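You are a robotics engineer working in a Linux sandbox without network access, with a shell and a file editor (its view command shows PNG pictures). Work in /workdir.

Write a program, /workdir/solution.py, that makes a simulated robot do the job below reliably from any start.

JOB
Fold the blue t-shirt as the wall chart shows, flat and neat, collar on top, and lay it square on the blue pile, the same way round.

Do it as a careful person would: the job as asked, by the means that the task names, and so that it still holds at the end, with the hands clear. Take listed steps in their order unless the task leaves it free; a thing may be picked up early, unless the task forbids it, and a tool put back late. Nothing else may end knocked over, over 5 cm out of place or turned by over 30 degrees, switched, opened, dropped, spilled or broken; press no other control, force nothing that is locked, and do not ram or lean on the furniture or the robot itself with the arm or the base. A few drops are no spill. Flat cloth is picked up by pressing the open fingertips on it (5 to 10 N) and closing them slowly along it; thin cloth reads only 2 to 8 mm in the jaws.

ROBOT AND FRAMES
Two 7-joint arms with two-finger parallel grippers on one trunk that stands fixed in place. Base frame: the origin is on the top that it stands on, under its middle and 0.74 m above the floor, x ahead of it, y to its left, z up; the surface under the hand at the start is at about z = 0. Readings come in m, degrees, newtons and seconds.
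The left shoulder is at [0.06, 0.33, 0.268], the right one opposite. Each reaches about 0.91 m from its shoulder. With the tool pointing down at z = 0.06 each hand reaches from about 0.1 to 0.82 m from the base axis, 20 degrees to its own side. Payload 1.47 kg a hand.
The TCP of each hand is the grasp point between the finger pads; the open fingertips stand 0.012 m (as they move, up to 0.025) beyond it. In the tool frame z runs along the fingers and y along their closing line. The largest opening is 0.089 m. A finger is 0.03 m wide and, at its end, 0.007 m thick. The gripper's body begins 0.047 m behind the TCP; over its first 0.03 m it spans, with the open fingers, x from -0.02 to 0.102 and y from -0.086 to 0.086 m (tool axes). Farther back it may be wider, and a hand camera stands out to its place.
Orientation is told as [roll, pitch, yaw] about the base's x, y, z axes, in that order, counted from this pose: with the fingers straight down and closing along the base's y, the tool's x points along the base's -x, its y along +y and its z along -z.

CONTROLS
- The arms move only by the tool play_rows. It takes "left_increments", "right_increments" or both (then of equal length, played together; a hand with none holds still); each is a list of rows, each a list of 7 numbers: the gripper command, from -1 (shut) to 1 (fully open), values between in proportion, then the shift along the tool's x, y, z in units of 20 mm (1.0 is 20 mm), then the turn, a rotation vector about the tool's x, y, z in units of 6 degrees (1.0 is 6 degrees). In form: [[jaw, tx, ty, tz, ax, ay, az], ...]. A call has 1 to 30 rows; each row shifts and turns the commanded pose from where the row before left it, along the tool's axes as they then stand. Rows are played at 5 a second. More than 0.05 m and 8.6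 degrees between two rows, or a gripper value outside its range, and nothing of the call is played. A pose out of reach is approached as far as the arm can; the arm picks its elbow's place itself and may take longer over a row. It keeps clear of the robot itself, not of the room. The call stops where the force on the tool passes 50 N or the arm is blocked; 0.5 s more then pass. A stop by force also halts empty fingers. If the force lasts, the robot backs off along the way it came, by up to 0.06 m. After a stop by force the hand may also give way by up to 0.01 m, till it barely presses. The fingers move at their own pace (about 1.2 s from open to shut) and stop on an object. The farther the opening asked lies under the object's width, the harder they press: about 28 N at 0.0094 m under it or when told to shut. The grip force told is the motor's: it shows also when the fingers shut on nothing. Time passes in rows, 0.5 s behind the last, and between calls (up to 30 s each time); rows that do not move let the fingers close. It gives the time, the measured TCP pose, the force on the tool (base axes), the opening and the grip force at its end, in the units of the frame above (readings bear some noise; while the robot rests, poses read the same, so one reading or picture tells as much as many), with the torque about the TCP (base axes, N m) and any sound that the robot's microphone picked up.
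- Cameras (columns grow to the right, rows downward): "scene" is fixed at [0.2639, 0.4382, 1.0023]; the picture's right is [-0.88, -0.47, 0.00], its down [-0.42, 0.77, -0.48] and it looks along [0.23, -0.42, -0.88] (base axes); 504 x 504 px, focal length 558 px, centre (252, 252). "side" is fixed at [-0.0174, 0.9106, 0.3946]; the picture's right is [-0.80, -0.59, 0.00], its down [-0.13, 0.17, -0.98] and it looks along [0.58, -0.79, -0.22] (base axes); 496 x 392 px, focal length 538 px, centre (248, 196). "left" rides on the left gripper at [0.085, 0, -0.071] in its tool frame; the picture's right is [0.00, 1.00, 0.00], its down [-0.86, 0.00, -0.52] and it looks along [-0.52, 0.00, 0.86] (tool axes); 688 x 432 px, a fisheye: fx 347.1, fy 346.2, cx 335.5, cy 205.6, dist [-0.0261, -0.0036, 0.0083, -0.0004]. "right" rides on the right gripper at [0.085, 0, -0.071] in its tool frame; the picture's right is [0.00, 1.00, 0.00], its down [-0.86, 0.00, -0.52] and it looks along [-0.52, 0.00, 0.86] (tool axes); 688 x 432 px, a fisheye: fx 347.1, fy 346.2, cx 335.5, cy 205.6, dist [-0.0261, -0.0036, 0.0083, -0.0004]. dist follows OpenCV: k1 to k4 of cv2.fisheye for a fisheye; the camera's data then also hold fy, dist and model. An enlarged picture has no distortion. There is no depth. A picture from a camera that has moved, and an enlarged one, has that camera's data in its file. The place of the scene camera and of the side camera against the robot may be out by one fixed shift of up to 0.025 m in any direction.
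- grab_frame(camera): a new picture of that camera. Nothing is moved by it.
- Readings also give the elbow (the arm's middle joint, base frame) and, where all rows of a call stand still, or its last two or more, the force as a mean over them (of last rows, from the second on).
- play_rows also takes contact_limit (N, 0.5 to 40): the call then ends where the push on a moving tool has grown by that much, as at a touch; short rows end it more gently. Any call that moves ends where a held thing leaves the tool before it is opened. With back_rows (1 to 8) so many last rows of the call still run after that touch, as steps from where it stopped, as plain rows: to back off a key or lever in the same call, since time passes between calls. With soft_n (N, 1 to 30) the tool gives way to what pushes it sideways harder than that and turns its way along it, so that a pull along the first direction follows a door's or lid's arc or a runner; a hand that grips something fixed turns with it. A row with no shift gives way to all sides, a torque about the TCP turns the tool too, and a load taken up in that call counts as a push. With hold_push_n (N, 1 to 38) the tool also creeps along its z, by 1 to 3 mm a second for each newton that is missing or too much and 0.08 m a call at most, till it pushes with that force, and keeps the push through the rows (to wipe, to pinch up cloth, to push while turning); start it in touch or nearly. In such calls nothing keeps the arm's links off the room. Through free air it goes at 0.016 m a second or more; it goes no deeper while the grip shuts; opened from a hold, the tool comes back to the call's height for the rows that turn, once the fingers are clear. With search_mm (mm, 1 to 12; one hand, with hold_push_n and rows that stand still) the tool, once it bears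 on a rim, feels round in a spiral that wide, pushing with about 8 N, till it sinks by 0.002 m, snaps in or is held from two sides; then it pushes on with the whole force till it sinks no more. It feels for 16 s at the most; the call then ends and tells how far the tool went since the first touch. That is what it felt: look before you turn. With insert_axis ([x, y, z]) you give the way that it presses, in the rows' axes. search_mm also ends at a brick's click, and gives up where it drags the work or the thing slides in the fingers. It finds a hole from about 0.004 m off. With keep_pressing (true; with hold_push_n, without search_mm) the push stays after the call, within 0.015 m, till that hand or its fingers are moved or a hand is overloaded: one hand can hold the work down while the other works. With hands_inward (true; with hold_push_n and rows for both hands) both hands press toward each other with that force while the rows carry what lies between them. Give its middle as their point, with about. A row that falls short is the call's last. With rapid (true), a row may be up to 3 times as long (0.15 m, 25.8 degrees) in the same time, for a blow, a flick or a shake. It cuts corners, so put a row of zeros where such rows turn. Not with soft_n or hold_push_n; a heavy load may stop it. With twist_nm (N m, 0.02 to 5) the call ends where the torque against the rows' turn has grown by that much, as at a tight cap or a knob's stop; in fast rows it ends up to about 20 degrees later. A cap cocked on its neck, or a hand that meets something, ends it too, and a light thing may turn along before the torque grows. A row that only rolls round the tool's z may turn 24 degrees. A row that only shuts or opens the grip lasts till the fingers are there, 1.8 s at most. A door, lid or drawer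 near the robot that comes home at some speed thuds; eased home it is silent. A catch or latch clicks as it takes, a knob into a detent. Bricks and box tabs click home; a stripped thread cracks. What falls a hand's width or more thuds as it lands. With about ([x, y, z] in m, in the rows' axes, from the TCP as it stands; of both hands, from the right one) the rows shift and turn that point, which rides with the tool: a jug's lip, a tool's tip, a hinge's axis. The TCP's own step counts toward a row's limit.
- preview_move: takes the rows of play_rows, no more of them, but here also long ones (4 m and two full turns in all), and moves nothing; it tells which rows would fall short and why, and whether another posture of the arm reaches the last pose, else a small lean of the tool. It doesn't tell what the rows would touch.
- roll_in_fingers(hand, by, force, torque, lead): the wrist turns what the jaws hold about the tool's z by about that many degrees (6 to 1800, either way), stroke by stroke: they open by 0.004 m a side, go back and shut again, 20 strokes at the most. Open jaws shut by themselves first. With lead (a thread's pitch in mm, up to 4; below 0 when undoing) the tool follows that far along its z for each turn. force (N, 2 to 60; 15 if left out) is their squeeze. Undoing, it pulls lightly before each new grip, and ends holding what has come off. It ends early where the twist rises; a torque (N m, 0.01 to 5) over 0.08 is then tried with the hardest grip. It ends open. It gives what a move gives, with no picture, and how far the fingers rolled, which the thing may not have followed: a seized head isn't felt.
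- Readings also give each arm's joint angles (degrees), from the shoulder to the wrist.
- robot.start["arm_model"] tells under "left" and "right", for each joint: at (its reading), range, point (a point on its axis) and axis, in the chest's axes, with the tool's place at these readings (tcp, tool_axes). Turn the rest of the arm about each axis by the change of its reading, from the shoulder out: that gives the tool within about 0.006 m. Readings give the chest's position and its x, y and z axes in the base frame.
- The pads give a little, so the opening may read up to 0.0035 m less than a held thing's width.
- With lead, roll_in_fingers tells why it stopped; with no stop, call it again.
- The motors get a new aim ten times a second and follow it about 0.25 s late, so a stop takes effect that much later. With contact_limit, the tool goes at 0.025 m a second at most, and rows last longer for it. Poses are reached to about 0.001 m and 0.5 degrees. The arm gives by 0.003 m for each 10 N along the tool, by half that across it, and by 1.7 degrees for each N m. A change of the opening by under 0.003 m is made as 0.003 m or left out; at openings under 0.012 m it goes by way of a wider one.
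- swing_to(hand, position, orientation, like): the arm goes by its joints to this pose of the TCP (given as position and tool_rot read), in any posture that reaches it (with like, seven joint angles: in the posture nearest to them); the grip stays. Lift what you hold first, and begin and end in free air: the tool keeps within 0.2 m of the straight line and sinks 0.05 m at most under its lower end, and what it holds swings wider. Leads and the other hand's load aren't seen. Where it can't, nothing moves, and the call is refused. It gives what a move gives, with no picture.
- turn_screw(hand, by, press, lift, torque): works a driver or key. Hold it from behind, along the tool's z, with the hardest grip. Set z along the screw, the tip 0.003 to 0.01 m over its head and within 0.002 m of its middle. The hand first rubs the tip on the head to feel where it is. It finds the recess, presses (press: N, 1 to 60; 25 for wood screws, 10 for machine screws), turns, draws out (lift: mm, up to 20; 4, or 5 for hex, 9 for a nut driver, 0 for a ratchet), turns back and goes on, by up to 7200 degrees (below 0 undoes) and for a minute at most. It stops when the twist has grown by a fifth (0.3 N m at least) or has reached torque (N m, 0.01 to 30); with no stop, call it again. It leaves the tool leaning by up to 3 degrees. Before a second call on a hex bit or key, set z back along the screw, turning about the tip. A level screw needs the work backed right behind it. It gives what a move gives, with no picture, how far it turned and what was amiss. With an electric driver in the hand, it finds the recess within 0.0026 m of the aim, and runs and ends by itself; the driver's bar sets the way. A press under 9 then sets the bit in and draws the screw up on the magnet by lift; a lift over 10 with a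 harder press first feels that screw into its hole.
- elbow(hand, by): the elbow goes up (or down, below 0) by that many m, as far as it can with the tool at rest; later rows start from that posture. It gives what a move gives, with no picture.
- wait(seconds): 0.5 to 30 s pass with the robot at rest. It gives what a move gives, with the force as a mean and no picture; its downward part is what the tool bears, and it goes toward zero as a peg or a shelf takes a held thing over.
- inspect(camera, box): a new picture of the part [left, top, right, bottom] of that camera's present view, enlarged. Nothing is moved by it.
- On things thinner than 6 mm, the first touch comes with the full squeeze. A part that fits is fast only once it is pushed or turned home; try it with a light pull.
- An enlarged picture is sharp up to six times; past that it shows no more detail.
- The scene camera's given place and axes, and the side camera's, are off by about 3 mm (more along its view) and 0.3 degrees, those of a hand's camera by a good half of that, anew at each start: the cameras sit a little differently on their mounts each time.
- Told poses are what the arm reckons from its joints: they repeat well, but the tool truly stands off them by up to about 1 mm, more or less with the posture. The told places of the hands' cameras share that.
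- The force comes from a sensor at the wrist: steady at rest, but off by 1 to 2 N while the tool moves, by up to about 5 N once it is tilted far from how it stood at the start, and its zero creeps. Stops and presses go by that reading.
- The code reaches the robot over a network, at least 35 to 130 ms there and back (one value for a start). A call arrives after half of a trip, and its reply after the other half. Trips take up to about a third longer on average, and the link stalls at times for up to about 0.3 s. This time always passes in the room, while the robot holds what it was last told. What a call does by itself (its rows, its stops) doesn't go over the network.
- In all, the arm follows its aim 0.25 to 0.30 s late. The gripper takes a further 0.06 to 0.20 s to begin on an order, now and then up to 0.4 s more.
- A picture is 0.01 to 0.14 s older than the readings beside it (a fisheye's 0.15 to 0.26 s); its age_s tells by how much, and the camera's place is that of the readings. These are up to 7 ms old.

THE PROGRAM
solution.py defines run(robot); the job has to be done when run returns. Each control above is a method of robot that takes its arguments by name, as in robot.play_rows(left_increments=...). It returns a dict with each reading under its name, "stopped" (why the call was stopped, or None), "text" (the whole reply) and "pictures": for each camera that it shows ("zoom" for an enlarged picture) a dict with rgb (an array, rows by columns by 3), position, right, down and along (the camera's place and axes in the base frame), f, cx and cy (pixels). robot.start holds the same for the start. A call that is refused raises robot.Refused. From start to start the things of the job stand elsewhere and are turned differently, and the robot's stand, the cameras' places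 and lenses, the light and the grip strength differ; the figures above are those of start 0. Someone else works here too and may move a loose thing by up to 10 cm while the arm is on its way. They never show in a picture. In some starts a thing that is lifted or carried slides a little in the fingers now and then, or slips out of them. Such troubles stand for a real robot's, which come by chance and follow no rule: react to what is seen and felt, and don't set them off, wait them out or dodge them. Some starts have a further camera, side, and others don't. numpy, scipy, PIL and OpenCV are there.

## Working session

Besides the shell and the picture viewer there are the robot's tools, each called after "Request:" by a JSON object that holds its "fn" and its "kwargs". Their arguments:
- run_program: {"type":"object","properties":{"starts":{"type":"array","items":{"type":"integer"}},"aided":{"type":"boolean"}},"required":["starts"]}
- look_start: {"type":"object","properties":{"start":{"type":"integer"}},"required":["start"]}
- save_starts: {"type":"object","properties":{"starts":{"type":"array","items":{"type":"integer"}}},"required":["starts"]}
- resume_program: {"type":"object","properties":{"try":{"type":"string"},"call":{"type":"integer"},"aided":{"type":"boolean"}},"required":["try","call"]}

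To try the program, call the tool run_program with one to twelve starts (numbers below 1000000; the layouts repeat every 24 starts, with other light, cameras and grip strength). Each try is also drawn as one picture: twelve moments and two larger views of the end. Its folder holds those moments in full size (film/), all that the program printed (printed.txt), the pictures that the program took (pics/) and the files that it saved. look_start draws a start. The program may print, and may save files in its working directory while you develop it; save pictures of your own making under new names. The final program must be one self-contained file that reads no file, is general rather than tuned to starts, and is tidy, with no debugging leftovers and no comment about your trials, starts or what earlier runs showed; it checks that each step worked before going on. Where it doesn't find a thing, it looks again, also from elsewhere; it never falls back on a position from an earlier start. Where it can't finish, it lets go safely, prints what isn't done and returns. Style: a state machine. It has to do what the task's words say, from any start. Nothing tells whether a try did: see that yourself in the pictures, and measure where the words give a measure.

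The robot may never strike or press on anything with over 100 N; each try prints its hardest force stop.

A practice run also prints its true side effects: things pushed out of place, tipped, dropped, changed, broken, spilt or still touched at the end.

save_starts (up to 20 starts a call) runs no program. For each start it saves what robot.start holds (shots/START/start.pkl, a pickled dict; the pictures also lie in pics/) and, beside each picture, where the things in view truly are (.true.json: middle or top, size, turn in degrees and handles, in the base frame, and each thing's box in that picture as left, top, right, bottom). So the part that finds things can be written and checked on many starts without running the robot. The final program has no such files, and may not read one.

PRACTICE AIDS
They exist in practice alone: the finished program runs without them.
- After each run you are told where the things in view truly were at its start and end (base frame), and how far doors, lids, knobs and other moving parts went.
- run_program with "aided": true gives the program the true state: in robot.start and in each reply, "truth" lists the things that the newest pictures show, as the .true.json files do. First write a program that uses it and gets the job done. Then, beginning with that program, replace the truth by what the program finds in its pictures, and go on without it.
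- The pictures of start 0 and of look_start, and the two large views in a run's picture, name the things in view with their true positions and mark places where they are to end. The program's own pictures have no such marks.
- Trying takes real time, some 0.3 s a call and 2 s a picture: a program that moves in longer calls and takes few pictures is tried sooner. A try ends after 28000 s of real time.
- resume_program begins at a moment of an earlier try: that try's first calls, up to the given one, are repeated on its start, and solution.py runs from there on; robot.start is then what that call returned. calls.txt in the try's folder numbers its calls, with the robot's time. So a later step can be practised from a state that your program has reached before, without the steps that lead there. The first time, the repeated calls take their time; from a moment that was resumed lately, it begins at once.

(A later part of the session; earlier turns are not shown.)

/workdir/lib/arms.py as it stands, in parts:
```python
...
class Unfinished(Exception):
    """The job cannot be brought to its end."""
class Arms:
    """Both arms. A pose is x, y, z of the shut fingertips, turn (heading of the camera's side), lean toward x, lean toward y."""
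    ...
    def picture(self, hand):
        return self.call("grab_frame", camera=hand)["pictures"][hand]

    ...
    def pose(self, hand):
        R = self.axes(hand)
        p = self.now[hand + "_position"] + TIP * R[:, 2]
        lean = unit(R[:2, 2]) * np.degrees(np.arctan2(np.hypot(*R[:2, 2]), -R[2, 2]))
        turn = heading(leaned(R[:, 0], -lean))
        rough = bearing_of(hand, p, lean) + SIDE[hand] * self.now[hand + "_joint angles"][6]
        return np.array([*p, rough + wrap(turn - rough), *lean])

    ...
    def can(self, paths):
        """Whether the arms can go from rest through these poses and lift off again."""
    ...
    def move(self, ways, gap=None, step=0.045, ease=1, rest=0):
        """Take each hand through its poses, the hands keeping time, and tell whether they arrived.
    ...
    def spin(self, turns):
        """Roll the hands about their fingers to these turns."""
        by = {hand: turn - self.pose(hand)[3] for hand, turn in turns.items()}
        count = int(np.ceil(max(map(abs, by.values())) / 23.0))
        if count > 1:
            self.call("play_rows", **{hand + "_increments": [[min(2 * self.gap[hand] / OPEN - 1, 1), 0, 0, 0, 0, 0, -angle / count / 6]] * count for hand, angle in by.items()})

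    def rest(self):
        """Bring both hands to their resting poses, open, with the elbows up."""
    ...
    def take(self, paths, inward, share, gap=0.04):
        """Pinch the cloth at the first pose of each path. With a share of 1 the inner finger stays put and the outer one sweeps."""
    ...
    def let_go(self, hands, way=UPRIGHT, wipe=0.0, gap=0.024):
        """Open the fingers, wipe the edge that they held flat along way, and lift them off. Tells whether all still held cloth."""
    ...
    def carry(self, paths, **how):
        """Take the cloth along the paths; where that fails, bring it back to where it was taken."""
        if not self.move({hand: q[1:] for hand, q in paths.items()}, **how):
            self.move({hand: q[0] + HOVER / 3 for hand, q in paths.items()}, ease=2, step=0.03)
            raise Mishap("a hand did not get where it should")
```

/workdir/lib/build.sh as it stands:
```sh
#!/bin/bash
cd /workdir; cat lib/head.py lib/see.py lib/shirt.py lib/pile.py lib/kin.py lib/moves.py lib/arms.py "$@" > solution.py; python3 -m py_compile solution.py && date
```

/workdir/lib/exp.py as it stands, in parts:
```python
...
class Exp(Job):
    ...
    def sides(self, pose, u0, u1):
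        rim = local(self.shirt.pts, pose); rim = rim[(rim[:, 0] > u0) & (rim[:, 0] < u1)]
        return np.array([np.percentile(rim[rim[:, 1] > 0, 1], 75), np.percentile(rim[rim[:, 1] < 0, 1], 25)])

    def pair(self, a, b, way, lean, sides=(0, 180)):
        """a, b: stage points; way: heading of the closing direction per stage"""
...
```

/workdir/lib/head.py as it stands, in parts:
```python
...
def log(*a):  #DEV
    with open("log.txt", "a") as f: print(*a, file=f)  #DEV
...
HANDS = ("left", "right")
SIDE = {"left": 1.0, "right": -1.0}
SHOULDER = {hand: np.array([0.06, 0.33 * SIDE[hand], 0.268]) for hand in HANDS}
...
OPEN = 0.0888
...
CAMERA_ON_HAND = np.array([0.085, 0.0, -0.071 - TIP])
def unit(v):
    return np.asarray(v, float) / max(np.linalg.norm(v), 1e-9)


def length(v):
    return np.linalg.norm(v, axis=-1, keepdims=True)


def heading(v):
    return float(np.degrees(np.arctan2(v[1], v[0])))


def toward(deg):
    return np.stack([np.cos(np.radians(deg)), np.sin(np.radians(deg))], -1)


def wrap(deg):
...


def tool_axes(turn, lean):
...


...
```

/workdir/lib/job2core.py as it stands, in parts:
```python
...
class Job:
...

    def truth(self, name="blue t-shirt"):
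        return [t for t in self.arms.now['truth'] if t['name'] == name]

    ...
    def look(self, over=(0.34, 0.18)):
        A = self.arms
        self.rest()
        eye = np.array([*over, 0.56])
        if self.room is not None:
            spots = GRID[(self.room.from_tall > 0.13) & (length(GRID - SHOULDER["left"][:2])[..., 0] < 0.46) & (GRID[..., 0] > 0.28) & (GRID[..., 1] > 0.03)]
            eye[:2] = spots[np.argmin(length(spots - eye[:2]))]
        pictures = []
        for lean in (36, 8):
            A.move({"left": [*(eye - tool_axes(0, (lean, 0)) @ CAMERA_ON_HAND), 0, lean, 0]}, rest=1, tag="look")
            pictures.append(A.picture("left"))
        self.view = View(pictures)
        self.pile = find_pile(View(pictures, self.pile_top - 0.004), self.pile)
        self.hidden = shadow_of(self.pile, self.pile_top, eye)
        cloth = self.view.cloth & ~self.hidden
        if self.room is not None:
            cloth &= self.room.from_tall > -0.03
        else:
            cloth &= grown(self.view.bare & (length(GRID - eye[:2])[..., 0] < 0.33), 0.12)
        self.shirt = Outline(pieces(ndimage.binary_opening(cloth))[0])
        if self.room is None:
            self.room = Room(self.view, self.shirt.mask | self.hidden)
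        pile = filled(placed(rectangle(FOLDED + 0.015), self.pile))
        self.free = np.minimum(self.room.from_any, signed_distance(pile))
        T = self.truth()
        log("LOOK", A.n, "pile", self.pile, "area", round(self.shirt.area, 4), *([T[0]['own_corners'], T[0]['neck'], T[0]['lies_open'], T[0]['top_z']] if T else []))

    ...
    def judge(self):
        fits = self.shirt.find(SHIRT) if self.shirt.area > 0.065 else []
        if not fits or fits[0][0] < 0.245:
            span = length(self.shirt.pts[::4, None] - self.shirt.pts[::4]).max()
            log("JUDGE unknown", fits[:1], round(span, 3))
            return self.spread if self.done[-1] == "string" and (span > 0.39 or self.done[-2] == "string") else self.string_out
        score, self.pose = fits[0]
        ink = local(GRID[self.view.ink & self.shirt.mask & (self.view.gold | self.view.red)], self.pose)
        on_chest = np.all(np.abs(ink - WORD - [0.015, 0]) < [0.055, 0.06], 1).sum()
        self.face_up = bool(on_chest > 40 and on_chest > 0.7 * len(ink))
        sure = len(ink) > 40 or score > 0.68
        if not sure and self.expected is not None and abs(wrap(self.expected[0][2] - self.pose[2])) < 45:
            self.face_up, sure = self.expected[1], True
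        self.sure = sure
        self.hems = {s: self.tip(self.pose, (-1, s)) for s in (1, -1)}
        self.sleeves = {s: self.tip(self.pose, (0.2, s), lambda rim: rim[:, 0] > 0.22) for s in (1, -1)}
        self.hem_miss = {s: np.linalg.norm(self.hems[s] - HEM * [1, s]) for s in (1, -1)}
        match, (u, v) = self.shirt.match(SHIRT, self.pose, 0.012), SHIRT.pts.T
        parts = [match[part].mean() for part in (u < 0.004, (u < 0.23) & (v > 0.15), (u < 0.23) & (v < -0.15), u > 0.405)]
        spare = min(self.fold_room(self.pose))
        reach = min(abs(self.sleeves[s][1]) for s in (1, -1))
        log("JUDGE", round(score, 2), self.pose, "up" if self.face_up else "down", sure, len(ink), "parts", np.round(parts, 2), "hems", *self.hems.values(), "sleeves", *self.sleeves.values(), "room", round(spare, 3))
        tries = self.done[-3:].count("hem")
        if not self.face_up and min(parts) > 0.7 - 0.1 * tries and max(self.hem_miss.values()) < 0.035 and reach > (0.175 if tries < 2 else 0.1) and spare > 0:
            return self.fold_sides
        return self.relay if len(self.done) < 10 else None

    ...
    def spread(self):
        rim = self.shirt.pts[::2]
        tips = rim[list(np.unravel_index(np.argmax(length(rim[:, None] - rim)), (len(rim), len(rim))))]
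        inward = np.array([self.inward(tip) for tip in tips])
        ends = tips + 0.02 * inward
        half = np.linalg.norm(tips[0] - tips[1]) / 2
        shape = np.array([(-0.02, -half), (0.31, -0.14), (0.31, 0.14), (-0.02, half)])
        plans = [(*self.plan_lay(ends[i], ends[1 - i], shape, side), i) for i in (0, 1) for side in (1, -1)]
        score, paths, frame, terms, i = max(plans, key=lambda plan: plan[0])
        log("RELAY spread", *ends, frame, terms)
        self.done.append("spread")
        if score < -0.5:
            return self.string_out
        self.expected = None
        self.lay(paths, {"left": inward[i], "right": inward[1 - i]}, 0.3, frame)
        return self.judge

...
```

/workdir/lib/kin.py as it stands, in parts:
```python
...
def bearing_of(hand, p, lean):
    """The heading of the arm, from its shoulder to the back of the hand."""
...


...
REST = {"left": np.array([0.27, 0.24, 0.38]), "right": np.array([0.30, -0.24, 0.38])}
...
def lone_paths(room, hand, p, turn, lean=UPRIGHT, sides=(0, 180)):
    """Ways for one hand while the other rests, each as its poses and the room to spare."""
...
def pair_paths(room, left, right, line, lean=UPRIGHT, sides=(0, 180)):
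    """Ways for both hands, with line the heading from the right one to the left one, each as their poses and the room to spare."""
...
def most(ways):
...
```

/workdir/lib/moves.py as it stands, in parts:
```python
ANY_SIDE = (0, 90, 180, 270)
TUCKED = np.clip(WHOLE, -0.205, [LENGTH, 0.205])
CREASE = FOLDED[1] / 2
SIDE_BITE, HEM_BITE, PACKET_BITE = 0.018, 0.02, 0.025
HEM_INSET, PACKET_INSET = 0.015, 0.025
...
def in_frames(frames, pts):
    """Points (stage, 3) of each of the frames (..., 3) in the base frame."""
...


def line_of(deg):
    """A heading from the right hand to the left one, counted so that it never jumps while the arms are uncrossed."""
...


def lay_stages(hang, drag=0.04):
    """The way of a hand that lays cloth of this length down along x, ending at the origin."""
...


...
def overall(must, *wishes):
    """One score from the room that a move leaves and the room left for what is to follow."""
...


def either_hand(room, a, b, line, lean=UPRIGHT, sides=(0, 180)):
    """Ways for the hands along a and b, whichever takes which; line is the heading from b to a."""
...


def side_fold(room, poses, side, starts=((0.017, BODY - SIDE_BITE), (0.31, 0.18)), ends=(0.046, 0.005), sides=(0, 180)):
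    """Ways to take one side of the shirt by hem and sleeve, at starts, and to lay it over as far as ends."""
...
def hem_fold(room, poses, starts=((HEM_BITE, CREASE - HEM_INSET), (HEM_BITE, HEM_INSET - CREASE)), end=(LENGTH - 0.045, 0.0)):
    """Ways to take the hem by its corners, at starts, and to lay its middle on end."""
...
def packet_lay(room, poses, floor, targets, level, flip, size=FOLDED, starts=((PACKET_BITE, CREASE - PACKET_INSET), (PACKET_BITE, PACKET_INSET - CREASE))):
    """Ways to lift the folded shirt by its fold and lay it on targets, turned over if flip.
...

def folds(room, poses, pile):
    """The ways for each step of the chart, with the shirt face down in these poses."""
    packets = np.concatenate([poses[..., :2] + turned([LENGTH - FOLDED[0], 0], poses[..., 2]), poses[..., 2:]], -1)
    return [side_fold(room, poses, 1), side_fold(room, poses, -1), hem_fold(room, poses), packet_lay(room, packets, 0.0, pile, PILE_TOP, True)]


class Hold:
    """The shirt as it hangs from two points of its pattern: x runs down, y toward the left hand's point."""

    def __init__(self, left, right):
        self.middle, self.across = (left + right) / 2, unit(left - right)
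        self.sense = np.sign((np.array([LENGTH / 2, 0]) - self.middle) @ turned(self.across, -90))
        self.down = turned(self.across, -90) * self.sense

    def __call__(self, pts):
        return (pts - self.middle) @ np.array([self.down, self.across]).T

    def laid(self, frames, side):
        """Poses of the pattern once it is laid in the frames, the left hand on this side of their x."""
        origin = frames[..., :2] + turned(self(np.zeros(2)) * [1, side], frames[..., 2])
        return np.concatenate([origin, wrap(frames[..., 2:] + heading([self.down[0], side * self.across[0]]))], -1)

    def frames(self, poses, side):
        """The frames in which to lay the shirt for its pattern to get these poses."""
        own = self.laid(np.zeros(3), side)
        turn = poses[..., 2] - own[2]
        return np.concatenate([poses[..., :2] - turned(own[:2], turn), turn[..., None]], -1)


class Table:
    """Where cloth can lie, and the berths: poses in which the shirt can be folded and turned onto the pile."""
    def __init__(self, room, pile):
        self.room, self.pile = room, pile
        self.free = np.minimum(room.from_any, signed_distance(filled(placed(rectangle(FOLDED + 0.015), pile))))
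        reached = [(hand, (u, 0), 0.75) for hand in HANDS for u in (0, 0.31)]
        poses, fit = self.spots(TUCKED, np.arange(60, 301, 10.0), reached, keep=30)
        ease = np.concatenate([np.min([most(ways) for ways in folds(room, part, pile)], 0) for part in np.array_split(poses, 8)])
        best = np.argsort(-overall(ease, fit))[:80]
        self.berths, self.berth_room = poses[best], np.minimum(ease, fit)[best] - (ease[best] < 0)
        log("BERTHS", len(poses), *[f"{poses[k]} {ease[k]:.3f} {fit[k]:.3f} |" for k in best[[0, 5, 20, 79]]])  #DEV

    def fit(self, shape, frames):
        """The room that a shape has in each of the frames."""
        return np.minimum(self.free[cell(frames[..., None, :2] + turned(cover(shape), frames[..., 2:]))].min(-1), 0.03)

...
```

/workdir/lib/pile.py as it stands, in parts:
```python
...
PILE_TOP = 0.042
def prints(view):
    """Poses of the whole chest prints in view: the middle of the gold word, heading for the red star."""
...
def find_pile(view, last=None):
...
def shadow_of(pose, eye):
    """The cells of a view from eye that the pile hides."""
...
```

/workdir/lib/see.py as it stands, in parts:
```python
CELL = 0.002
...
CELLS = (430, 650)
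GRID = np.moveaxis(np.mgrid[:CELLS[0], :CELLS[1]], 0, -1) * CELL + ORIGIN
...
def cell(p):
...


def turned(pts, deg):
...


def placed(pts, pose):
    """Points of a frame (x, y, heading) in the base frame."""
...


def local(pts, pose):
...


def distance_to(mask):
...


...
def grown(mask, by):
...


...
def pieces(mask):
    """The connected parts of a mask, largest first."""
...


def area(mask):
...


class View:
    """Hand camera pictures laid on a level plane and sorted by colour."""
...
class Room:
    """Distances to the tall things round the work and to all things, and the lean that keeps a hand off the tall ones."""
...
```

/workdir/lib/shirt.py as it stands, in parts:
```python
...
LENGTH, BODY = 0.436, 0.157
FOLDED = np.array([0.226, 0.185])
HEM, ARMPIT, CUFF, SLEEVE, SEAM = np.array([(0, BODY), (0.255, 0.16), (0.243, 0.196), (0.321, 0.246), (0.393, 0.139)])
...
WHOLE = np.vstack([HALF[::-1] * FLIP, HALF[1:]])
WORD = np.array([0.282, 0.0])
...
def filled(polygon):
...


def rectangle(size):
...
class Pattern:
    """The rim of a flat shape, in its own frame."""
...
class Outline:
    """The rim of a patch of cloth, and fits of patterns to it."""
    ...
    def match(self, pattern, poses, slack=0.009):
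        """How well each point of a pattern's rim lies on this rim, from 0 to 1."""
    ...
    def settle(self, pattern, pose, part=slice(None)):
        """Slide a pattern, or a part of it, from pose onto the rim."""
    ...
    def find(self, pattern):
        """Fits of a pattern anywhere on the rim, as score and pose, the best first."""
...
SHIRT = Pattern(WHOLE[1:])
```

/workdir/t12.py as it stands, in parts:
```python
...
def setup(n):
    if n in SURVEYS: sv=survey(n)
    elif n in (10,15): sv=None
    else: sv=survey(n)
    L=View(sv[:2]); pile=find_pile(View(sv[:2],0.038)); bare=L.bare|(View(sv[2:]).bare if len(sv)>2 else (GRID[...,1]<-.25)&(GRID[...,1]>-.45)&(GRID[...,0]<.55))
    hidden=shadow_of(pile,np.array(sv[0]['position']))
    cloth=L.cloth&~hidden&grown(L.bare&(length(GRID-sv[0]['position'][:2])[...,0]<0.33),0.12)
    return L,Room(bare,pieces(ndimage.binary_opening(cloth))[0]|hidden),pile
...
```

View /workdir/v/a.png

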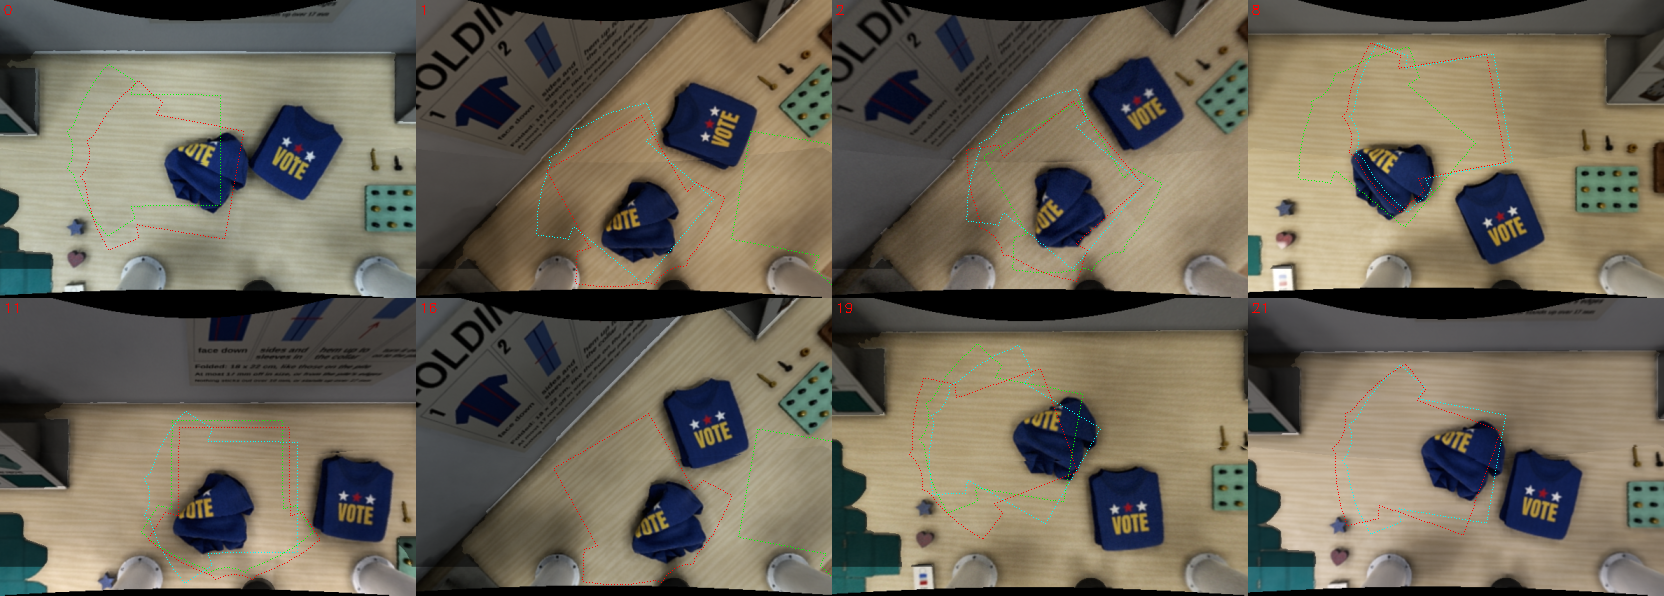

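```bash
cd /workdir
python3 - <<'E'
s=open('lib/moves.py').read()
a=s.index('def folds('); b=s.index('class Hold')
s=s[:a]+'''def draw_ways(room, pose, targets, grips):
    """Ways to slide the cloth from pose to targets by the two points grips of its leading edge."""
    middle = np.array([LENGTH / 2, 0])
    shares, heights = np.array([0, 0.03, 0.5, 0.97, 1]), np.array([0.004, 0.014, 0.014, 0.014, 0.01])
    turn = pose[2] + shares * wrap(targets[:, 2:] - pose[2])
    centre = placed(middle, pose) + shares[:, None] * (targets[:, None, :2] + turned(middle, targets[:, 2:]) - placed(middle, pose))
    a, b = (np.dstack([centre + turned(grip - middle, turn), heights + 0 * turn]) for grip in np.asarray(grips))
    return either_hand(room, a, b, turn + heading(np.subtract(*grips)))


def packet_pose(poses):
    """The middle of the fold, once the hem of a shirt in these poses is up at its collar."""
    return np.concatenate([poses[..., :2] + turned([LENGTH - FOLDED[0], 0], poses[..., 2]), poses[..., 2:]], -1)


def folds(room, poses, pile, sides=(1, -1)):
    """The ways for the steps of the chart still to do, with the shirt face down in these poses and these sides still out."""
    return [*(side_fold(room, poses, side) for side in sides), hem_fold(room, poses), packet_lay(room, packet_pose(poses), 0.0, pile, PILE_TOP, True)]


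def prospects(room, poses, pile, sides=(1, -1)):
    """The room that the next fold leaves in these poses, and a smaller sum for the steps after it."""
    spares = np.array([most(ways) for ways in folds(room, poses, pile, sides)])
    spares[:len(sides)] = -np.sort(-spares[:len(sides)], 0)
    return spares[0], np.array([0.6, 0.45, 0.3])[-len(spares) + 1:] @ (np.clip(spares[1:], -0.01, 0.018) - 0.018)


def shape_with(sides):
    """The shirt's outline while these sides are still out."""
    return np.clip(WHOLE, [0, -0.205 if -1 in sides else -CREASE], [LENGTH, 0.205 if 1 in sides else CREASE])


'''+s[b:]
s=s.replace("TUCKED = np.clip(WHOLE, -0.205, [LENGTH, 0.205])\n","")
a=s.index('        reached = [(hand, (u, 0), 0.75)'); b=s.index('    def fit(self')
s=s[:a]+'''        reached = [(hand, (u, 0), 0.75) for hand in HANDS for u in (0, 0.31)]
        poses, fit = self.spots(shape_with((1, -1)), np.arange(60, 301, 10.0), reached, keep=60)
        first, later = np.concatenate([prospects(room, part, pile) for part in np.array_split(poses, 10)], 1)
        worth = np.minimum(np.minimum(first, 2 * fit), 0.025) + later + 0.1 * fit
        best = np.argsort(-worth)[:160]
        self.berths, self.worth = poses[best], worth[best]
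        log("BERTHS", len(poses), *[f"{poses[k]} {first[k]:.3f} {later[k]:.3f} {fit[k]:.3f} |" for k in best[[0, 20, -1]]])  #DEV

'''+s[b:]
open('lib/moves.py','w').write(s)
E
cat > lib/job3.py <<'E'


MOST_STEPS = 34
EYE_HEIGHT = 0.56
VANTAGES = (("left", (0.34, 0.18)), ("right", (0.34, -0.18)), ("left", (0.45, 0.35)), ("right", (0.5, -0.05)))


class Job:
    """A state machine: each state is a method that does one step and returns the next state."""

    def __init__(self, robot):
        self.arms = Arms(robot)
        self.room = self.table = self.pile = None
        self.expected = None
        self.released = []
        self.done = [None, None]
        self.scores = []
        self.sides = ()

    # Looking

    def pictures(self, hand, over):
        """Two pictures, ahead and down, from one point high above the table, and that point."""
        eye = np.array([*over, EYE_HEIGHT])
        if self.room is not None:
            near = length(GRID - SHOULDER[hand][:2])[..., 0] < 0.46
            spots = GRID[near & (self.room.from_tall > 0.13) & (GRID[..., 0] > 0.28) & (SIDE[hand] * GRID[..., 1] > 0.03)]
            if len(spots):
                eye[:2] = spots[np.argmin(length(spots - eye[:2]))]
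        self.arms.rest()
        pictures = []
        for lean in (36, 8):
            self.arms.move({hand: [*(eye - tool_axes(0, (lean, 0)) @ CAMERA_ON_HAND), 0, lean, 0]}, rest=1)
            pictures.append(self.arms.picture(hand))
        self.arms.rest()
        return pictures, np.array(pictures[-1]["position"])

    def look(self, over, height=0.003):
        """Find the pile and the shirt, from above the place over or else from elsewhere."""
        for hand, spot in (("left", over), *VANTAGES[1:]):
            pictures, eye = self.pictures(hand, spot)
            pile = find_pile(View(pictures, PILE_TOP - 0.002), self.pile)
            if np.linalg.norm(pile[:2] - self.table.pile[:2]) > 0.025 and self.done[-1] != "pile":
                log("PILE MOVED", self.pile, pile)  #DEV
                self.pile, self.table = pile, Table(self.room, pile)
            self.view, self.hidden = View(pictures, height), shadow_of(self.pile, eye)
            found = pieces(ndimage.binary_opening(self.view.cloth & ~self.hidden & (self.room.from_tall > -0.03)))
            if found and area(found[0]) > 0.004:
                break
        else:
            found = [filled(placed(rectangle(FOLDED - 0.02), self.pile))]
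        self.shirt = Outline(found[0])
        self.note()  #DEV

    def note(self):  #DEV
        T = [t for t in self.arms.now.get('truth', []) if t['name'] == 'blue t-shirt']  #DEV
        log("LOOK", self.arms.n, "pile", self.pile, "area", round(self.shirt.area, 4), *([T[0]['own_corners'], T[0]['neck'], T[0]['lies_open'], T[0]['top_z']] if T else []))  #DEV

    def tip(self, pose, way, low=-1.0, high=1.0):
        """The point of the rim that stands out farthest this way in the frame pose, among those with x from low to high."""
        rim = local(self.shirt.pts, pose)
        return rim[np.argmax(rim @ unit(way) - ((rim[:, 0] < low) | (rim[:, 0] > high)))]

    def edge(self, pose, point, way):
        """Where the cloth ends on the line through point along way, in the frame pose."""
        off = local(self.shirt.pts, pose) - point
        return point + np.multiply(way, (off @ way)[np.argmax(off @ way - 10 * np.maximum(np.abs(off @ turned(way, 90)) - 0.004, 0))])

    def flank(self, pose, side, low, high):
        """How far the cloth reaches to one side, at every centimetre from low to high."""
        return np.array([side * self.edge(pose, (u, 0), (0, side))[1] for u in np.arange(low, high, 0.01)])

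    def inward(self, point):
        return unit(GRID[self.shirt.mask & (length(GRID - point)[..., 0] < 0.035)].mean(0) - point)

    def box(self, turn):
        """The cloth's upright box, headed about as turn: the pose of the middle of its near end, and its length and width."""
        turn += (cv2.minAreaRect(self.shirt.pts.astype(np.float32))[2] - turn + 45) % 90 - 45
        low, high = np.percentile(local(self.shirt.pts, [0, 0, turn]), [1, 99], axis=0)
        pose = np.array([*turned([low[0], 0], turn), turn])
        left, right = (np.median(self.flank(pose, side, 0.02, high[0] - low[0] - 0.05)) for side in (1, -1))
        return np.array([*placed((0, (left - right) / 2), pose), turn]), np.array([high[0] - low[0], left + right])

    # Choosing

    def choose(self, options, least=-0.012):
        """The best of the options (score, paths, ...) that the arms can carry out, or None."""
        for option in sorted(options, key=lambda option: -option[0])[:16]:
            if option[0] > least and self.arms.can(option[1]):
                return option
        return None

    def choose_way(self, ways):
        option = self.choose([(spare, paths) for paths, spare in ways])
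        log("   way", np.round(most(ways), 3), option and (np.round(option[0], 3), *[np.round(q[[0, -1], 3:]).tolist() for q in option[1].values()]))  #DEV
        return option and option[1]

    def step(self, name):
        if len(self.done) > MOST_STEPS:
            raise Unfinished("the shirt does not lie neatly folded on the pile after many attempts")
        self.done.append(name)

    def level_at(self, point):
        """The height of what the cloth lies on at this point."""
        return PILE_TOP if np.all(np.abs(local(point, self.pile)) < FOLDED / 2 + 0.012) else 0.0

    # States

    def survey(self):
        """Map the table with both hand cameras and find the pile and the shirt."""
        arms = self.arms
        arms.spin({hand: arms.pose(hand)[3] - SIDE[hand] * arms.now[hand + "_joint angles"][6] for hand in HANDS})
        arms.move({hand: [*REST[hand], 0, 0, 0] for hand in HANDS})
        bare, blue = np.zeros((2, *CELLS), bool)
        views = []
        for hand, spot in VANTAGES:
            pictures, eye = self.pictures(hand, spot)
            view = View(pictures)
            views.append((view, eye))
            bare |= view.bare
            blue |= view.cloth & grown(view.bare & (length(GRID - eye[:2])[..., 0] < 0.33), 0.12)
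            self.room = Room(bare, blue)
            self.pile = find_pile(View(pictures, PILE_TOP - 0.002), self.pile)
            if len(views) > 1 and self.pile is not None:
                break
        else:
            raise Unfinished("no blue pile was found, so the shirt was left as it lay")
        self.table = Table(self.room, self.pile)
        self.look(VANTAGES[0][1])
        return self.judge

    def judge(self):
        """Tell from the outline how the shirt lies, and what it needs next."""
        self.sides = (1, -1)
        fits = self.shirt.find(SHIRT) if self.shirt.area > 0.065 else []
        score, self.pose = fits[0] if fits else (0.0, None)
        self.scores.append((self.done[-1], score))
        if score < 0.245:
            span = length(self.shirt.pts[::4, None] - self.shirt.pts[::4]).max()
            log("JUDGE unknown", fits[:1], round(span, 3))  #DEV
            return self.spread if self.done[-1] == "string" and (span > 0.44 or self.done[-2] == "string") else self.string_out
        ink = local(GRID[self.shirt.mask & (self.view.gold | self.view.red)], self.pose)
        on_chest = np.all(np.abs(ink - WORD - [0.015, 0]) < [0.055, 0.06], 1).sum()
        self.face_up = bool(on_chest > 40 and on_chest > 0.7 * len(ink))
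        self.sure = len(ink) > 40 or score > 0.68
        if not self.sure and self.expected is not None and abs(wrap(self.expected[0][2] - self.pose[2])) < 45:
            self.face_up, self.sure = self.expected[1], True
        self.hems = {side: self.tip(self.pose, (-1, side)) for side in (1, -1)}
        self.sleeves = {side: self.tip(self.pose, (0.2, side), low=0.22) for side in (1, -1)}
        self.hem_miss = {side: np.linalg.norm(self.hems[side] - HEM * [1, side]) for side in (1, -1)}
        match, (u, v) = self.shirt.match(SHIRT, self.pose, 0.012), SHIRT.pts.T
        parts = [match[part].mean() for part in (u < 0.004, (u < 0.23) & (v > 0.15), (u < 0.23) & (v < -0.15), u > 0.405)]
        reach = min(abs(self.sleeves[side][1]) for side in (1, -1))
        tries = self.done[-3:].count("hem")
        log("JUDGE", round(score, 2), self.pose, "up" if self.face_up else "down", self.sure, len(ink), "parts", np.round(parts, 2), "hems", *self.hems.values(), "sleeves", *self.sleeves.values())  #DEV
        flat = min(parts) > 0.7 - 0.08 * tries and max(self.hem_miss.values()) < 0.035 and reach > (0.175 if tries < 2 else 0.15)
        if flat and not self.face_up and abs(wrap(self.pose[2])) > 45:
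            first, later = prospects(self.room, self.pose, self.pile)
            log("   prospects", round(first, 3), round(later, 3))  #DEV
            if min(first, 0.025) + later > self.table.worth[0] - 0.02 or self.done[-1] == "berth":
                return self.fold_side
        return self.relay

    def string_out(self):
        """Lift the shirt by one tip and lay it out in a line, so that another tip comes to lie at the far end."""
        rim, mask = self.shirt.pts, self.shirt.mask
        sharp = 1 - ndimage.gaussian_filter(mask.astype(np.float32), 0.014 / CELL)[cell(rim)]
        sharp += 0.6 * length(rim - self.shirt.middle)[:, 0] - 0.3 * (distance_to(self.hidden)[cell(rim)] < 0.04) - 0.3 * (self.room.from_tall[cell(rim)] < 0.07)
        if self.released:
            sharp += 4 * np.min([length(rim - point)[:, 0] for point in self.released], 0)
        self.step("string")
        stages = lay_stages(0.5, 0.01)
        shape = [(0, -0.03), (0.25, -0.08), (0.5, -0.05), (0.5, 0.05), (0.25, 0.08), (0, 0.03)]
        for _ in range(6):
            tip = rim[np.argmax(sharp)]
            inward = self.inward(tip)
            point = tip + 0.02 * inward
            first = np.array([[*point, self.level_at(point) + 0.005], [*self.shirt.middle, 0.28]])
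            options = []
            for hand in HANDS:
                frames, fit = self.table.spots(shape, -SIDE[hand] * np.arange(30, 151, 10.0), [(hand, stages[0, :2], 0.7), (hand, (0, 0), 0.74)])
                p = np.concatenate([np.broadcast_to(first, (len(frames), 2, 3)), in_frames(frames, stages)], 1)
                bearing = bearing_of(hand, p, np.zeros(p.shape[:-1] + (2,)))
                again = self.graspable(np.c_[frames[:, :2] + 0.24 * toward(frames[:, 2]), frames[:, 2] + 90], (0, SIDE[hand] * 0.23))
                for paths, spare in lone_paths(self.room, hand, p, heading(inward) + 90 + bearing - bearing[:, :1], sides=ANY_SIDE):
                    score = overall(spare, fit, again) - 3e-5 * np.abs(np.abs(frames[:, 2]) - 90) + 0.002 * SIDE[hand]
                    options += [(score[k], {hand: paths[hand][k]}, frames[k]) for k in np.argsort(-score)[[0, len(score) // 8]]]
            if option := self.choose(options, -0.5):
                break
            sharp[length(rim - tip)[:, 0] < 0.05] -= 10
        else:
            raise Unfinished("no hand can reach the shirt")
        _, paths, frame = option
        log("STRING", *paths, tip, frame, round(option[0], 3))  #DEV
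        self.expected = None
        self.lay(paths, {hand: inward for hand in paths}, 0.3, frame)
        return self.judge

    def graspable(self, frames, point):
        """The room left with the left hand at this point of the frames and the right one at its mirror image."""
        left, right = (in_frames(frames, [(point[0], side * point[1], 0.003)]) for side in (1, -1))
        return most(pair_paths(self.room, left, right, frames[..., 2:] + 90 * np.sign(point[1]), sides=ANY_SIDE))

    def lay_options(self, left, right, hang, side, frames, *wishes):
        """Ways to lift the cloth by two points and draw it down flat in one of the frames, the left hand on this side of its x."""
        half, middle, line = np.linalg.norm(left - right) / 2, (left + right) / 2, line_of(heading(left - right))
        first = np.broadcast_to([[*middle, 0.003], [*(middle + 0.7 * (self.shirt.middle - middle)), 0.6 * hang]], (len(frames), 2, 3))
        middles = np.concatenate([first, in_frames(frames, lay_stages(hang))], 1)
        lines = line + (line_of(frames[:, 2:] + 90 * side) - line) * [0, 0.3, 1, 1, 1]
        out = np.dstack([toward(lines) * half, 0 * lines])
        options = []
        for paths, spare in pair_paths(self.room, middles + out, middles - out, lines, sides=ANY_SIDE):
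            score = overall(spare, *wishes) - 3e-5 * np.abs(lines[:, -1] - 90)
            options += [(score[k], {hand: q[k] for hand, q in paths.items()}, frames[k]) for k in np.argsort(-score)[[0, len(score) // 16]]]
        return sorted(options, key=lambda option: -option[0])[:5]

    def lay_spots(self, shape, half, side):
        """Frames in which cloth of this shape can be laid from two points 2 * half apart, and its room in them."""
        ends = ((lay_stages(shape[:, 0].max())[0, 0], 0.8), (0, 0.82))
        reached = [(hand, (x, side * SIDE[hand] * half), far) for hand in HANDS for x, far in ends]
        return self.table.spots(shape * [1, side], np.arange(0, 201, 10.0) - 90 * side, reached, keep=8)

    def can_take(self, left, right):
        return self.graspable(np.array([*(left + right) / 2, line_of(heading(left - right)) - 90]), (0, np.linalg.norm(left - right) / 2)) > 0.003

    def lay(self, paths, inward, share, frame):
        self.arms.take(paths, inward, share)
        self.arms.carry({hand: q[:3] for hand, q in paths.items()}, ease=5)
        self.arms.carry({hand: q[[0, 3, 4]] for hand, q in paths.items()}, ease=3, step=0.04)
        self.arms.let_go(paths, -toward(frame[2]), 0.02 * (len(paths) - 1))
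        self.look(placed((0.2, 0), frame))
        self.released = [q[-1, :2] for q in paths.values()]

    def spread(self):
        """Lift the shirt by the two ends of the line that it lies in, and lay it down spread."""
        self.step("spread")
        rim = self.shirt.pts[::2]
        tips = rim[list(np.unravel_index(np.argmax(length(rim[:, None] - rim)), (len(rim), len(rim))))]
        inward = np.array([self.inward(tip) for tip in tips])
        ends = tips + 0.02 * inward
        half = np.linalg.norm(tips[0] - tips[1]) / 2
        shape = np.array([(-0.02, -half), (0.31, -0.14), (0.31, 0.14), (-0.02, half)])
        options = [(*option, dict(zip(HANDS, inward[order]))) for order in ([0, 1], [1, 0]) if self.can_take(*ends[order]) for side in (1, -1)
                   for option in self.lay_options(*ends[order], 0.31, side, *self.lay_spots(shape, half, side))]
        if not (option := self.choose(options, -0.5)):
            return self.string_out
        score, paths, frame, inward = option
        log("RELAY spread", *ends, frame, round(score, 3))  #DEV
        self.expected = None
        self.lay(paths, inward, 0.3, frame)
        return self.judge

    def grips(self):
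        """The pairs of tips that the shirt could be lifted by, each with a cost: how doubtful they are as true corners."""
        sleeve_miss = {side: np.linalg.norm(self.sleeves[side] - SLEEVE * [1, side]) for side in (1, -1)}
        hem_span = np.linalg.norm(self.hems[1] - self.hems[-1])
        pairs = [(1.5 * sum(self.hem_miss.values()) - 0.07 + 0.1 * (not 0.27 < hem_span < 0.345), "hem", self.hems[1], self.hems[-1]),
                 (0.5 * sum(sleeve_miss.values()), "top", self.sleeves[1], self.sleeves[-1])]
        pairs += [(self.hem_miss[side] + 0.5 * sleeve_miss[side] + 0.02, "side", self.hems[side], self.sleeves[side]) for side in (1, -1)]
        recent = self.scores[-5:]
        vain = [name.replace("berth", "hem") for (_, before), (name, after) in zip(recent, recent[1:]) if name and after < min(before + 0.04, 0.6)]
        pairs = [(cost + 0.04 * (name == self.done[-1]) + 0.1 * vain.count(name), name, placed([a, b], self.pose)) for cost, name, a, b in pairs if np.linalg.norm(a - b) > 0.18]
        return sorted(pairs, key=lambda pair: pair[0]) if len(vain) < 4 else []

    def relay(self):
        """Lift the shirt by the best pair of corners and lay it again, flatter, and at last face down in a berth."""
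        options = []
        for cost, name, tips in self.grips():
            if options and -cost < max(option[0] for option in options) - 0.03:
                break
            inward = np.array([self.inward(tip) for tip in tips])
            ends = tips + 0.024 * inward
            for order in ([0, 1], [1, 0]):
                if not self.can_take(*ends[order]):
                    continue
                hold = Hold(*local(ends[order], self.pose))
                shape = np.maximum(hold(shape_with((1, -1)) if name == "hem" else WHOLE), [-0.02, -1])
                for side in (1, -1):
                    face_up = self.face_up != (hold.sense * side < 0)
                    final = name == "hem" and not face_up and (hold.across[1] > 0) == self.face_up
                    if final:
                        frames, wishes = hold.frames(self.table.berths, side), [self.table.worth - self.table.worth[0] + 0.03] * 2
                    else:
                        frames, fit = self.lay_spots(shape, np.linalg.norm(ends[0] - ends[1]) / 2, side)
                        wishes = fit, np.maximum(self.graspable(hold.laid(frames, side), (0.017, (BODY - 0.017) * (1 if face_up else -1))), -0.08)
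                    toll = cost + 0.04 + 0.05 * (name == "hem" and not final)
                    found = self.lay_options(*ends[order], shape[:, 0].max(), side, frames, *wishes)
                    log("   option", name, order[0], side, final, round(cost, 3), round(found[0][0] - toll, 3), found[0][2])  #DEV
                    options += [(score - toll, paths, frame, "berth" if final else name, dict(zip(HANDS, inward[order])), (hold.laid(frame, side), face_up))
                                for score, paths, frame in found]
        if not (option := self.choose(options, -0.5)):
            self.scores.clear()
            return self.string_out
        score, paths, frame, name, inward, expected = option
        log("RELAY", name, paths["left"][0, :2], paths["right"][0, :2], frame, round(score, 3), "expect", expected, "turns", *[np.round(q[[0, -1], 3:]).tolist() for q in paths.values()])  #DEV
        self.step(name)
        self.expected = expected if self.sure else None
        self.lay(paths, inward, 0.8 if name in ("hem", "berth") else 0.5, frame)
        return self.judge

    def side_plan(self, side):
        """Where to take one side by hem and sleeve, and how far across to lay both."""
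        hem = self.tip(self.pose, (-0.5, side), high=0.06) * [1, side] + [0.017, -SIDE_BITE]
        sleeve = self.tip(self.pose, (0, side), 0.27, 0.35) * [1, side] - [0, SIDE_BITE + 0.004]
        creases = np.full(2, CREASE)
        if len(self.sides) == 1:
            made = [np.median(self.flank(self.pose, -side, low, low + 0.1)) for low in (0.02, 0.26)]
            creases = np.clip(2 * CREASE - np.array(made), CREASE - 0.008, CREASE + 0.006)
        for v in np.arange(sleeve[1], min(sleeve[1], 0.165) - 0.001, -0.01):
            clear = self.table.free[cell(placed([(sleeve[0] + du, side * (v + 0.045)) for du in (-0.015, 0.015)], self.pose))].min() > 0
            beyond = min(sleeve[1] - v, 0.02)
            ends = 2 * creases - [BODY - SIDE_BITE, v + beyond] - 0.004
            ways = side_fold(self.room, self.pose, side, (hem, (sleeve[0], v)), ends)
            if clear and most(ways) > 0.005:
                break
        log("   side", side, hem, sleeve, round(v, 3), clear, creases)  #DEV
        return [(spare - 0.02 * (not clear), paths, side) for paths, spare in ways]

    def fold_side(self):
        """Fold one side in with its sleeve, and check that its edge lies straight along the crease."""
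        option = self.choose([option for side in self.sides for option in self.side_plan(side)], -0.005)
        if not option:
            return self.draw
        _, paths, side = option
        log("FOLD side", side, round(option[0], 3), *[np.round(q[[0, -1], 3:]).tolist() for q in paths.values()])  #DEV
        self.step("fold")
        way = toward(self.pose[2] - 90 * side)
        self.arms.take(paths, {hand: way for hand in HANDS}, 1.0)
        self.arms.carry(paths, ease=2, step=0.03)
        self.arms.let_go(HANDS, way, 0.025, gap=0.028)
        self.sides = tuple(other for other in self.sides if other != side)
        return self.check_folds(self.pose)

    def check_folds(self, pose):
        """Find the partly folded shirt near pose; go on with it if the sides folded so far lie well."""
        self.look(placed((LENGTH / 2, 0), pose), 0.006)
        self.released, self.expected = [], None
        pattern = Pattern(shape_with(self.sides)[1:])
        fits = [self.shirt.settle(pattern, pose + [dx, dy, 0]) for dx in (-0.02, 0, 0.02) for dy in (-0.02, 0, 0.02)]
        self.pose = max(fits, key=lambda fit: self.shirt.score(pattern, fit))
        if self.sides:
            self.pose = self.shirt.settle(pattern, self.pose, self.sides[0] * pattern.pts[:, 1] > 0.01 - CREASE)
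        flanks = [self.flank(self.pose, side, 0.02, 0.385) for side in (1, -1) if side not in self.sides]
        size = self.box(self.pose[2])[1]
        log("CHECK", self.sides, self.pose, "moved", local(self.pose[:2], pose), size, round(float(self.shirt.score(pattern, self.pose)), 2), *[np.round(f[::4] * 1000).astype(int) for f in flanks])  #DEV
        if np.abs(np.array(flanks) - CREASE).max() > 0.024 or size[0] < LENGTH - 0.04 or not self.sides and abs(size[1] - FOLDED[1]) > 0.018:
            return self.judge
        return self.fold_side if self.sides else self.fold_hem

    def draw(self):
        """Slide the shirt, by its leading edge, to where the next fold can be made."""
        if self.done[-3:] == ["draw"] * 3:
            return self.relay if len(self.sides) == 2 else self.string_out
        shape = shape_with(self.sides)
        wide = {side: BODY - 0.017 if side in self.sides else CREASE - HEM_INSET for side in (1, -1)}
        edges = [((-1, 0), [(0, wide[1]), (0, -wide[-1])]), ((1, 0), [(0.3, min(wide[1], 0.11)), (0.3, -min(wide[-1], 0.11))])]
        edges += [((0, side), [(0.31 if side in self.sides else 0.35, 0), (0.02, 0)]) for side in (1, -1)]
        far, aside, turn = (v.ravel() for v in np.meshgrid(np.arange(0.03, 0.25, 0.03), np.arange(-45, 46, 15.0), np.arange(-30, 31, 7.5)))
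        middle = np.array([LENGTH / 2, 0])
        options = []
        for way, points in edges:
            shifts = far[:, None] * toward(heading(way) + aside)
            moves = shifts[:, None] + turned(shape - middle, turn[:, None]) - (shape - middle)
            targets = np.c_[placed(middle + shifts - turned(middle, turn), self.pose), self.pose[2] + turn]
            fit = self.table.fit(shape, targets)
            good = np.all(moves @ way > 0.5 * length(moves)[..., 0], 1) & (fit > min(self.table.fit(shape, self.pose), 0) - 0.003)
            if not good.any():
                continue
            grips = [self.edge(self.pose, point, way) - np.multiply(way, HEM_BITE) for point in points]
            if self.table.free[cell(placed(np.add(grips, np.multiply(way, 0.037)), self.pose))].min() < 0:
                continue
            first, later = prospects(self.room, targets[good], self.pile, self.sides)
            worth = np.minimum(first, 0.025) + later + 0.3 * np.minimum(fit[good], 0.015) - 0.02 * far[good] - 1e-4 * (np.abs(turn) + np.abs(aside) / 3)[good] - 0.005 * (way[0] > 0)
            for paths, spare in draw_ways(self.room, self.pose, targets[good], grips):
                score = worth + 0.2 * np.minimum(spare, 0.02) - (spare < 0)
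                options += [(score[k], {hand: q[k] for hand, q in paths.items()}, targets[good][k], way) for k in np.argsort(-score)[[0, len(score) // 8]]]
        if not (option := self.choose(options, -0.2)):
            return self.relay if len(self.sides) == 2 else self.string_out
        score, paths, target, way = option
        log("DRAW", way, self.pose, target, round(score, 3))  #DEV
        self.step("draw")
        self.arms.take(paths, {hand: -turned(way, self.pose[2]) for hand in HANDS}, 1.0, gap=0.034)
        self.arms.carry(paths, ease=2, step=0.025)
        self.arms.let_go(HANDS, turned(way, target[2]), 0.022)
        if len(self.sides) < 2:
            return self.check_folds(target)
        self.look(placed(middle, target))
        self.done.append("berth")
        return self.judge

    def fold_hem(self):
        """Fold the hem up to the collar."""
        pose, size = self.box(self.pose[2])
        starts = [self.edge(pose, (0, side * (np.median(self.flank(pose, side, 0.015, 0.06)) - HEM_INSET)), (-1, 0)) + [HEM_BITE, 0] for side in (1, -1)]
        across = np.subtract(*(np.median(self.flank(pose, side, size[0] - 0.12, size[0] - 0.05)) for side in (1, -1))) / 2
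        end = min(2 * (size[0] - FOLDED[0]) - 0.028, size[0] - 0.035)
        if not (paths := self.choose_way(hem_fold(self.room, pose, starts, (end, across)))):
            return self.draw
        log("FOLD hem", size, *starts, round(end, 3), round(across, 3))  #DEV
        self.step("fold")
        way = toward(pose[2])
        self.arms.take(paths, {hand: way for hand in HANDS}, 1.0, gap=0.032)
        self.arms.carry(paths, ease=2, step=0.035)
        self.arms.let_go(HANDS, way, 0.025, gap=0.02)
        self.face_up = False
        return self.check_packet(packet_pose(pose))

    def check_packet(self, pose):
        """Find the folded shirt near pose; go on with it if it is square and of the pile's size."""
        self.look(placed((FOLDED[0] / 2, 0), pose), 0.01)
        self.pose, self.size = self.box(pose[2])
        out = np.max(np.abs(local(self.shirt.pts, self.pose) - [self.size[0] / 2, 0]) - self.size / 2)
        fill = self.shirt.area / self.size.prod()
        log("PACKET", self.pose, "moved", local(self.pose[:2], pose), self.size, "out", round(out, 3), "fill", round(fill, 3))  #DEV
        if np.abs(self.size - FOLDED).max() > 0.02 or out > 0.014 or fill < 0.88:
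            return self.judge
        self.floor = 0.0
        return self.onto_pile

    def packet_ways(self, targets, level, flip):
        half = self.size[1] / 2 - PACKET_INSET
        starts = [(PACKET_BITE, side * half) for side in (1, -1)]
        if not self.floor:
            starts = [self.edge(self.pose, start, (-1, 0)) + [PACKET_BITE, 0] for start in starts]
        return packet_lay(self.room, self.pose, self.floor, targets, level, flip, self.size, starts)

    def lay_packet(self, paths, target):
        self.arms.take(paths, {hand: toward(self.pose[2]) for hand in HANDS}, 1.0, gap=0.045)
        self.arms.carry(paths, ease=2, step=0.048)
        self.arms.let_go(HANDS, -toward(target[2]), 0.008, gap=0.022)

    def onto_pile(self):
        """Lay the folded shirt on the pile, turning it over if it lies face down."""
        if not self.floor:
            pictures, _ = self.pictures("right", self.pile[:2])
            self.pile = find_pile(View(pictures, PILE_TOP - 0.002), self.pile)
        target = np.array([*placed((0.003, 0), self.pile), self.pile[2] - 0.7])
        if not (paths := self.choose_way(self.packet_ways(target, PILE_TOP, not self.face_up))):
            return self.move_packet
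        log("TURN", self.pose, self.pile)  #DEV
        self.step("pile")
        self.lay_packet(paths, target)
        self.face_up = True
        return self.check_pile

    def move_packet(self):
        """Lay the folded shirt elsewhere on the table, from where it can be put on the pile."""
        frames, fit = self.table.spots(rectangle(self.size + 0.02), np.arange(0, 360, 15.0), [(hand, (0, 0), 0.7) for hand in HANDS], keep=12)
        poses = np.c_[frames[:, :2] - self.size[0] / 2 * toward(frames[:, 2]), frames[:, 2]]
        onward = most(packet_lay(self.room, poses, 0.0, self.pile, PILE_TOP, not self.face_up))
        options = []
        for paths, spare in self.packet_ways(frames, 0.0, False):
            score = overall(spare + 0.008, fit, onward)
            options += [(score[k], {hand: q[k] for hand, q in paths.items()}, frames[k], poses[k]) for k in np.argsort(-score)[[0, 5, 15]]]
        if self.done[-2:] == ["shift"] * 2 or not (option := self.choose(options, -0.5)):
            return self.string_out
        score, paths, frame, pose = option
        log("SHIFT", self.pose, pose, round(score, 3))  #DEV
        self.step("shift")
        self.lay_packet(paths, frame)
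        return self.check_packet(pose)

    def check_pile(self):
        """Measure how the shirt lies on the pile; lay it again if it is off."""
        pictures, _ = self.pictures("right", self.pile[:2])
        view = View(pictures, PILE_TOP + 0.016)
        near = [pose for pose in prints(view) if np.linalg.norm(pose[:2] - self.pile[:2]) < 0.15]
        both = pieces(view.cloth & (length(GRID - self.pile[:2])[..., 0] < 0.25))
        rim = local(Outline(both[0]).pts, self.pile)
        log("END", [t for t in self.arms.now.get('truth', []) if 't-shirt' in t['name']])  #DEV
        log("ONPILE", [np.r_[local(p[:2], self.pile), wrap(p[2] - self.pile[2])] for p in near], rim.min(0), rim.max(0))  #DEV
        if not near:
            self.look(self.pile[:2])
            return self.string_out
        return None

    def recover(self):
        """Let go of whatever is held and look anew."""
        self.step("recover")
        self.arms.let_go([hand for hand in HANDS if self.arms.gap[hand] < OPEN] or HANDS)
        self.released, self.expected = [], None
        self.look(self.shirt.middle)
        return self.judge


def run(robot):
    job = Job(robot)
    state = job.survey
    try:
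        while state:
            try:
                state = state()
            except Mishap:
                log("MISHAP", sys.exc_info()[1])  #DEV
                state = job.recover
    except Unfinished as reason:
        print("Not done:", reason)
        log("UNFINISHED", reason)  #DEV
    except Exception: import traceback; log(traceback.format_exc()); raise  #DEV
E
lib/build.sh lib/job3.py; sed -i 's/TUCKED/shape_with((1,-1))/g; s/berth_room/worth/g; s/T.worth\[\[0,10,40,79\]\]/T.worth[[0,10,40,-1]]/' t12.py; python3 t12.py 0 1 2 4 6 8 11 16 19 21 18 3
```

```text
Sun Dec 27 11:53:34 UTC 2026
0 4.3 [ 0.32  0.09 80.  ] fit 0.02 folds [0.034 0.04  0.002 0.017] [ 0.019  0.014  0.01  -0.008] [ 60  70  80  90 100 150 160 170 180]
1 4.4 [  0.44   0.29 220.  ] fit 0.01 folds [ 0.04  -0.025 -0.043  0.01 ] [-0.011 -0.034 -0.049 -0.081] [ 60  70 220 230]
2 4.2 [  0.48   0.17 210.  ] fit 0.022 folds [0.04  0.037 0.01  0.002] [ 0.019  0.005 -0.004 -0.028] [210 220]
4 3.8 [ 0.32  0.07 80.  ] fit 0.03 folds [0.026 0.033 0.017 0.011] [ 0.025  0.018  0.01  -0.008] [60 70 80 90]
6 4.2 [ 0.32  0.07 80.  ] fit 0.023 folds [0.026 0.04  0.017 0.011] [ 0.025  0.017  0.011 -0.001] [60 70 80 90]
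8 4.3 [  0.54   0.09 110.  ] fit 0.028 folds [ 0.036 -0.058  0.017  0.012] [ 0.009  0.005 -0.002 -0.034] [100 110 120 130 140 150 160]
11 4.4 [  0.5    0.13 190.  ] fit 0.014 folds [ 0.027  0.019 -0.034  0.016] [ 0.013  0.006 -0.004 -0.021] [ 80  90 100 160 170 180 190]
16 4.6 [  0.44   0.21 210.  ] fit -0.003 folds [0.04  0.007 0.005 0.015] [-0.019 -0.045 -0.066 -0.089] [200 210]
19 4.0 [ 0.34  0.05 70.  ] fit 0.017 folds [0.04  0.04  0.026 0.002] [ 0.022  0.015  0.01  -0.   ] [ 60  70  80  90 100 110 170]
21 3.4 [ 0.32  0.07 70.  ] fit 0.03 folds [0.04  0.035 0.011 0.018] [ 0.025  0.019  0.011 -0.004] [ 60  70  80  90 110]
18 4.2 [  0.6   -0.03 150.  ] fit 0.03 folds [0.04  0.04  0.022 0.02 ] [0.028 0.028 0.028 0.027] [120 130 140 150 160 170 180 190 200 210]
3 4.5 [ 0.34 -0.01 60.  ] fit 0.013 folds [ 0.04   0.035  0.026 -0.041] [ 0.018  0.01   0.001 -0.01 ] [ 60  70  80  90 140 150 160 170 190 270]
```

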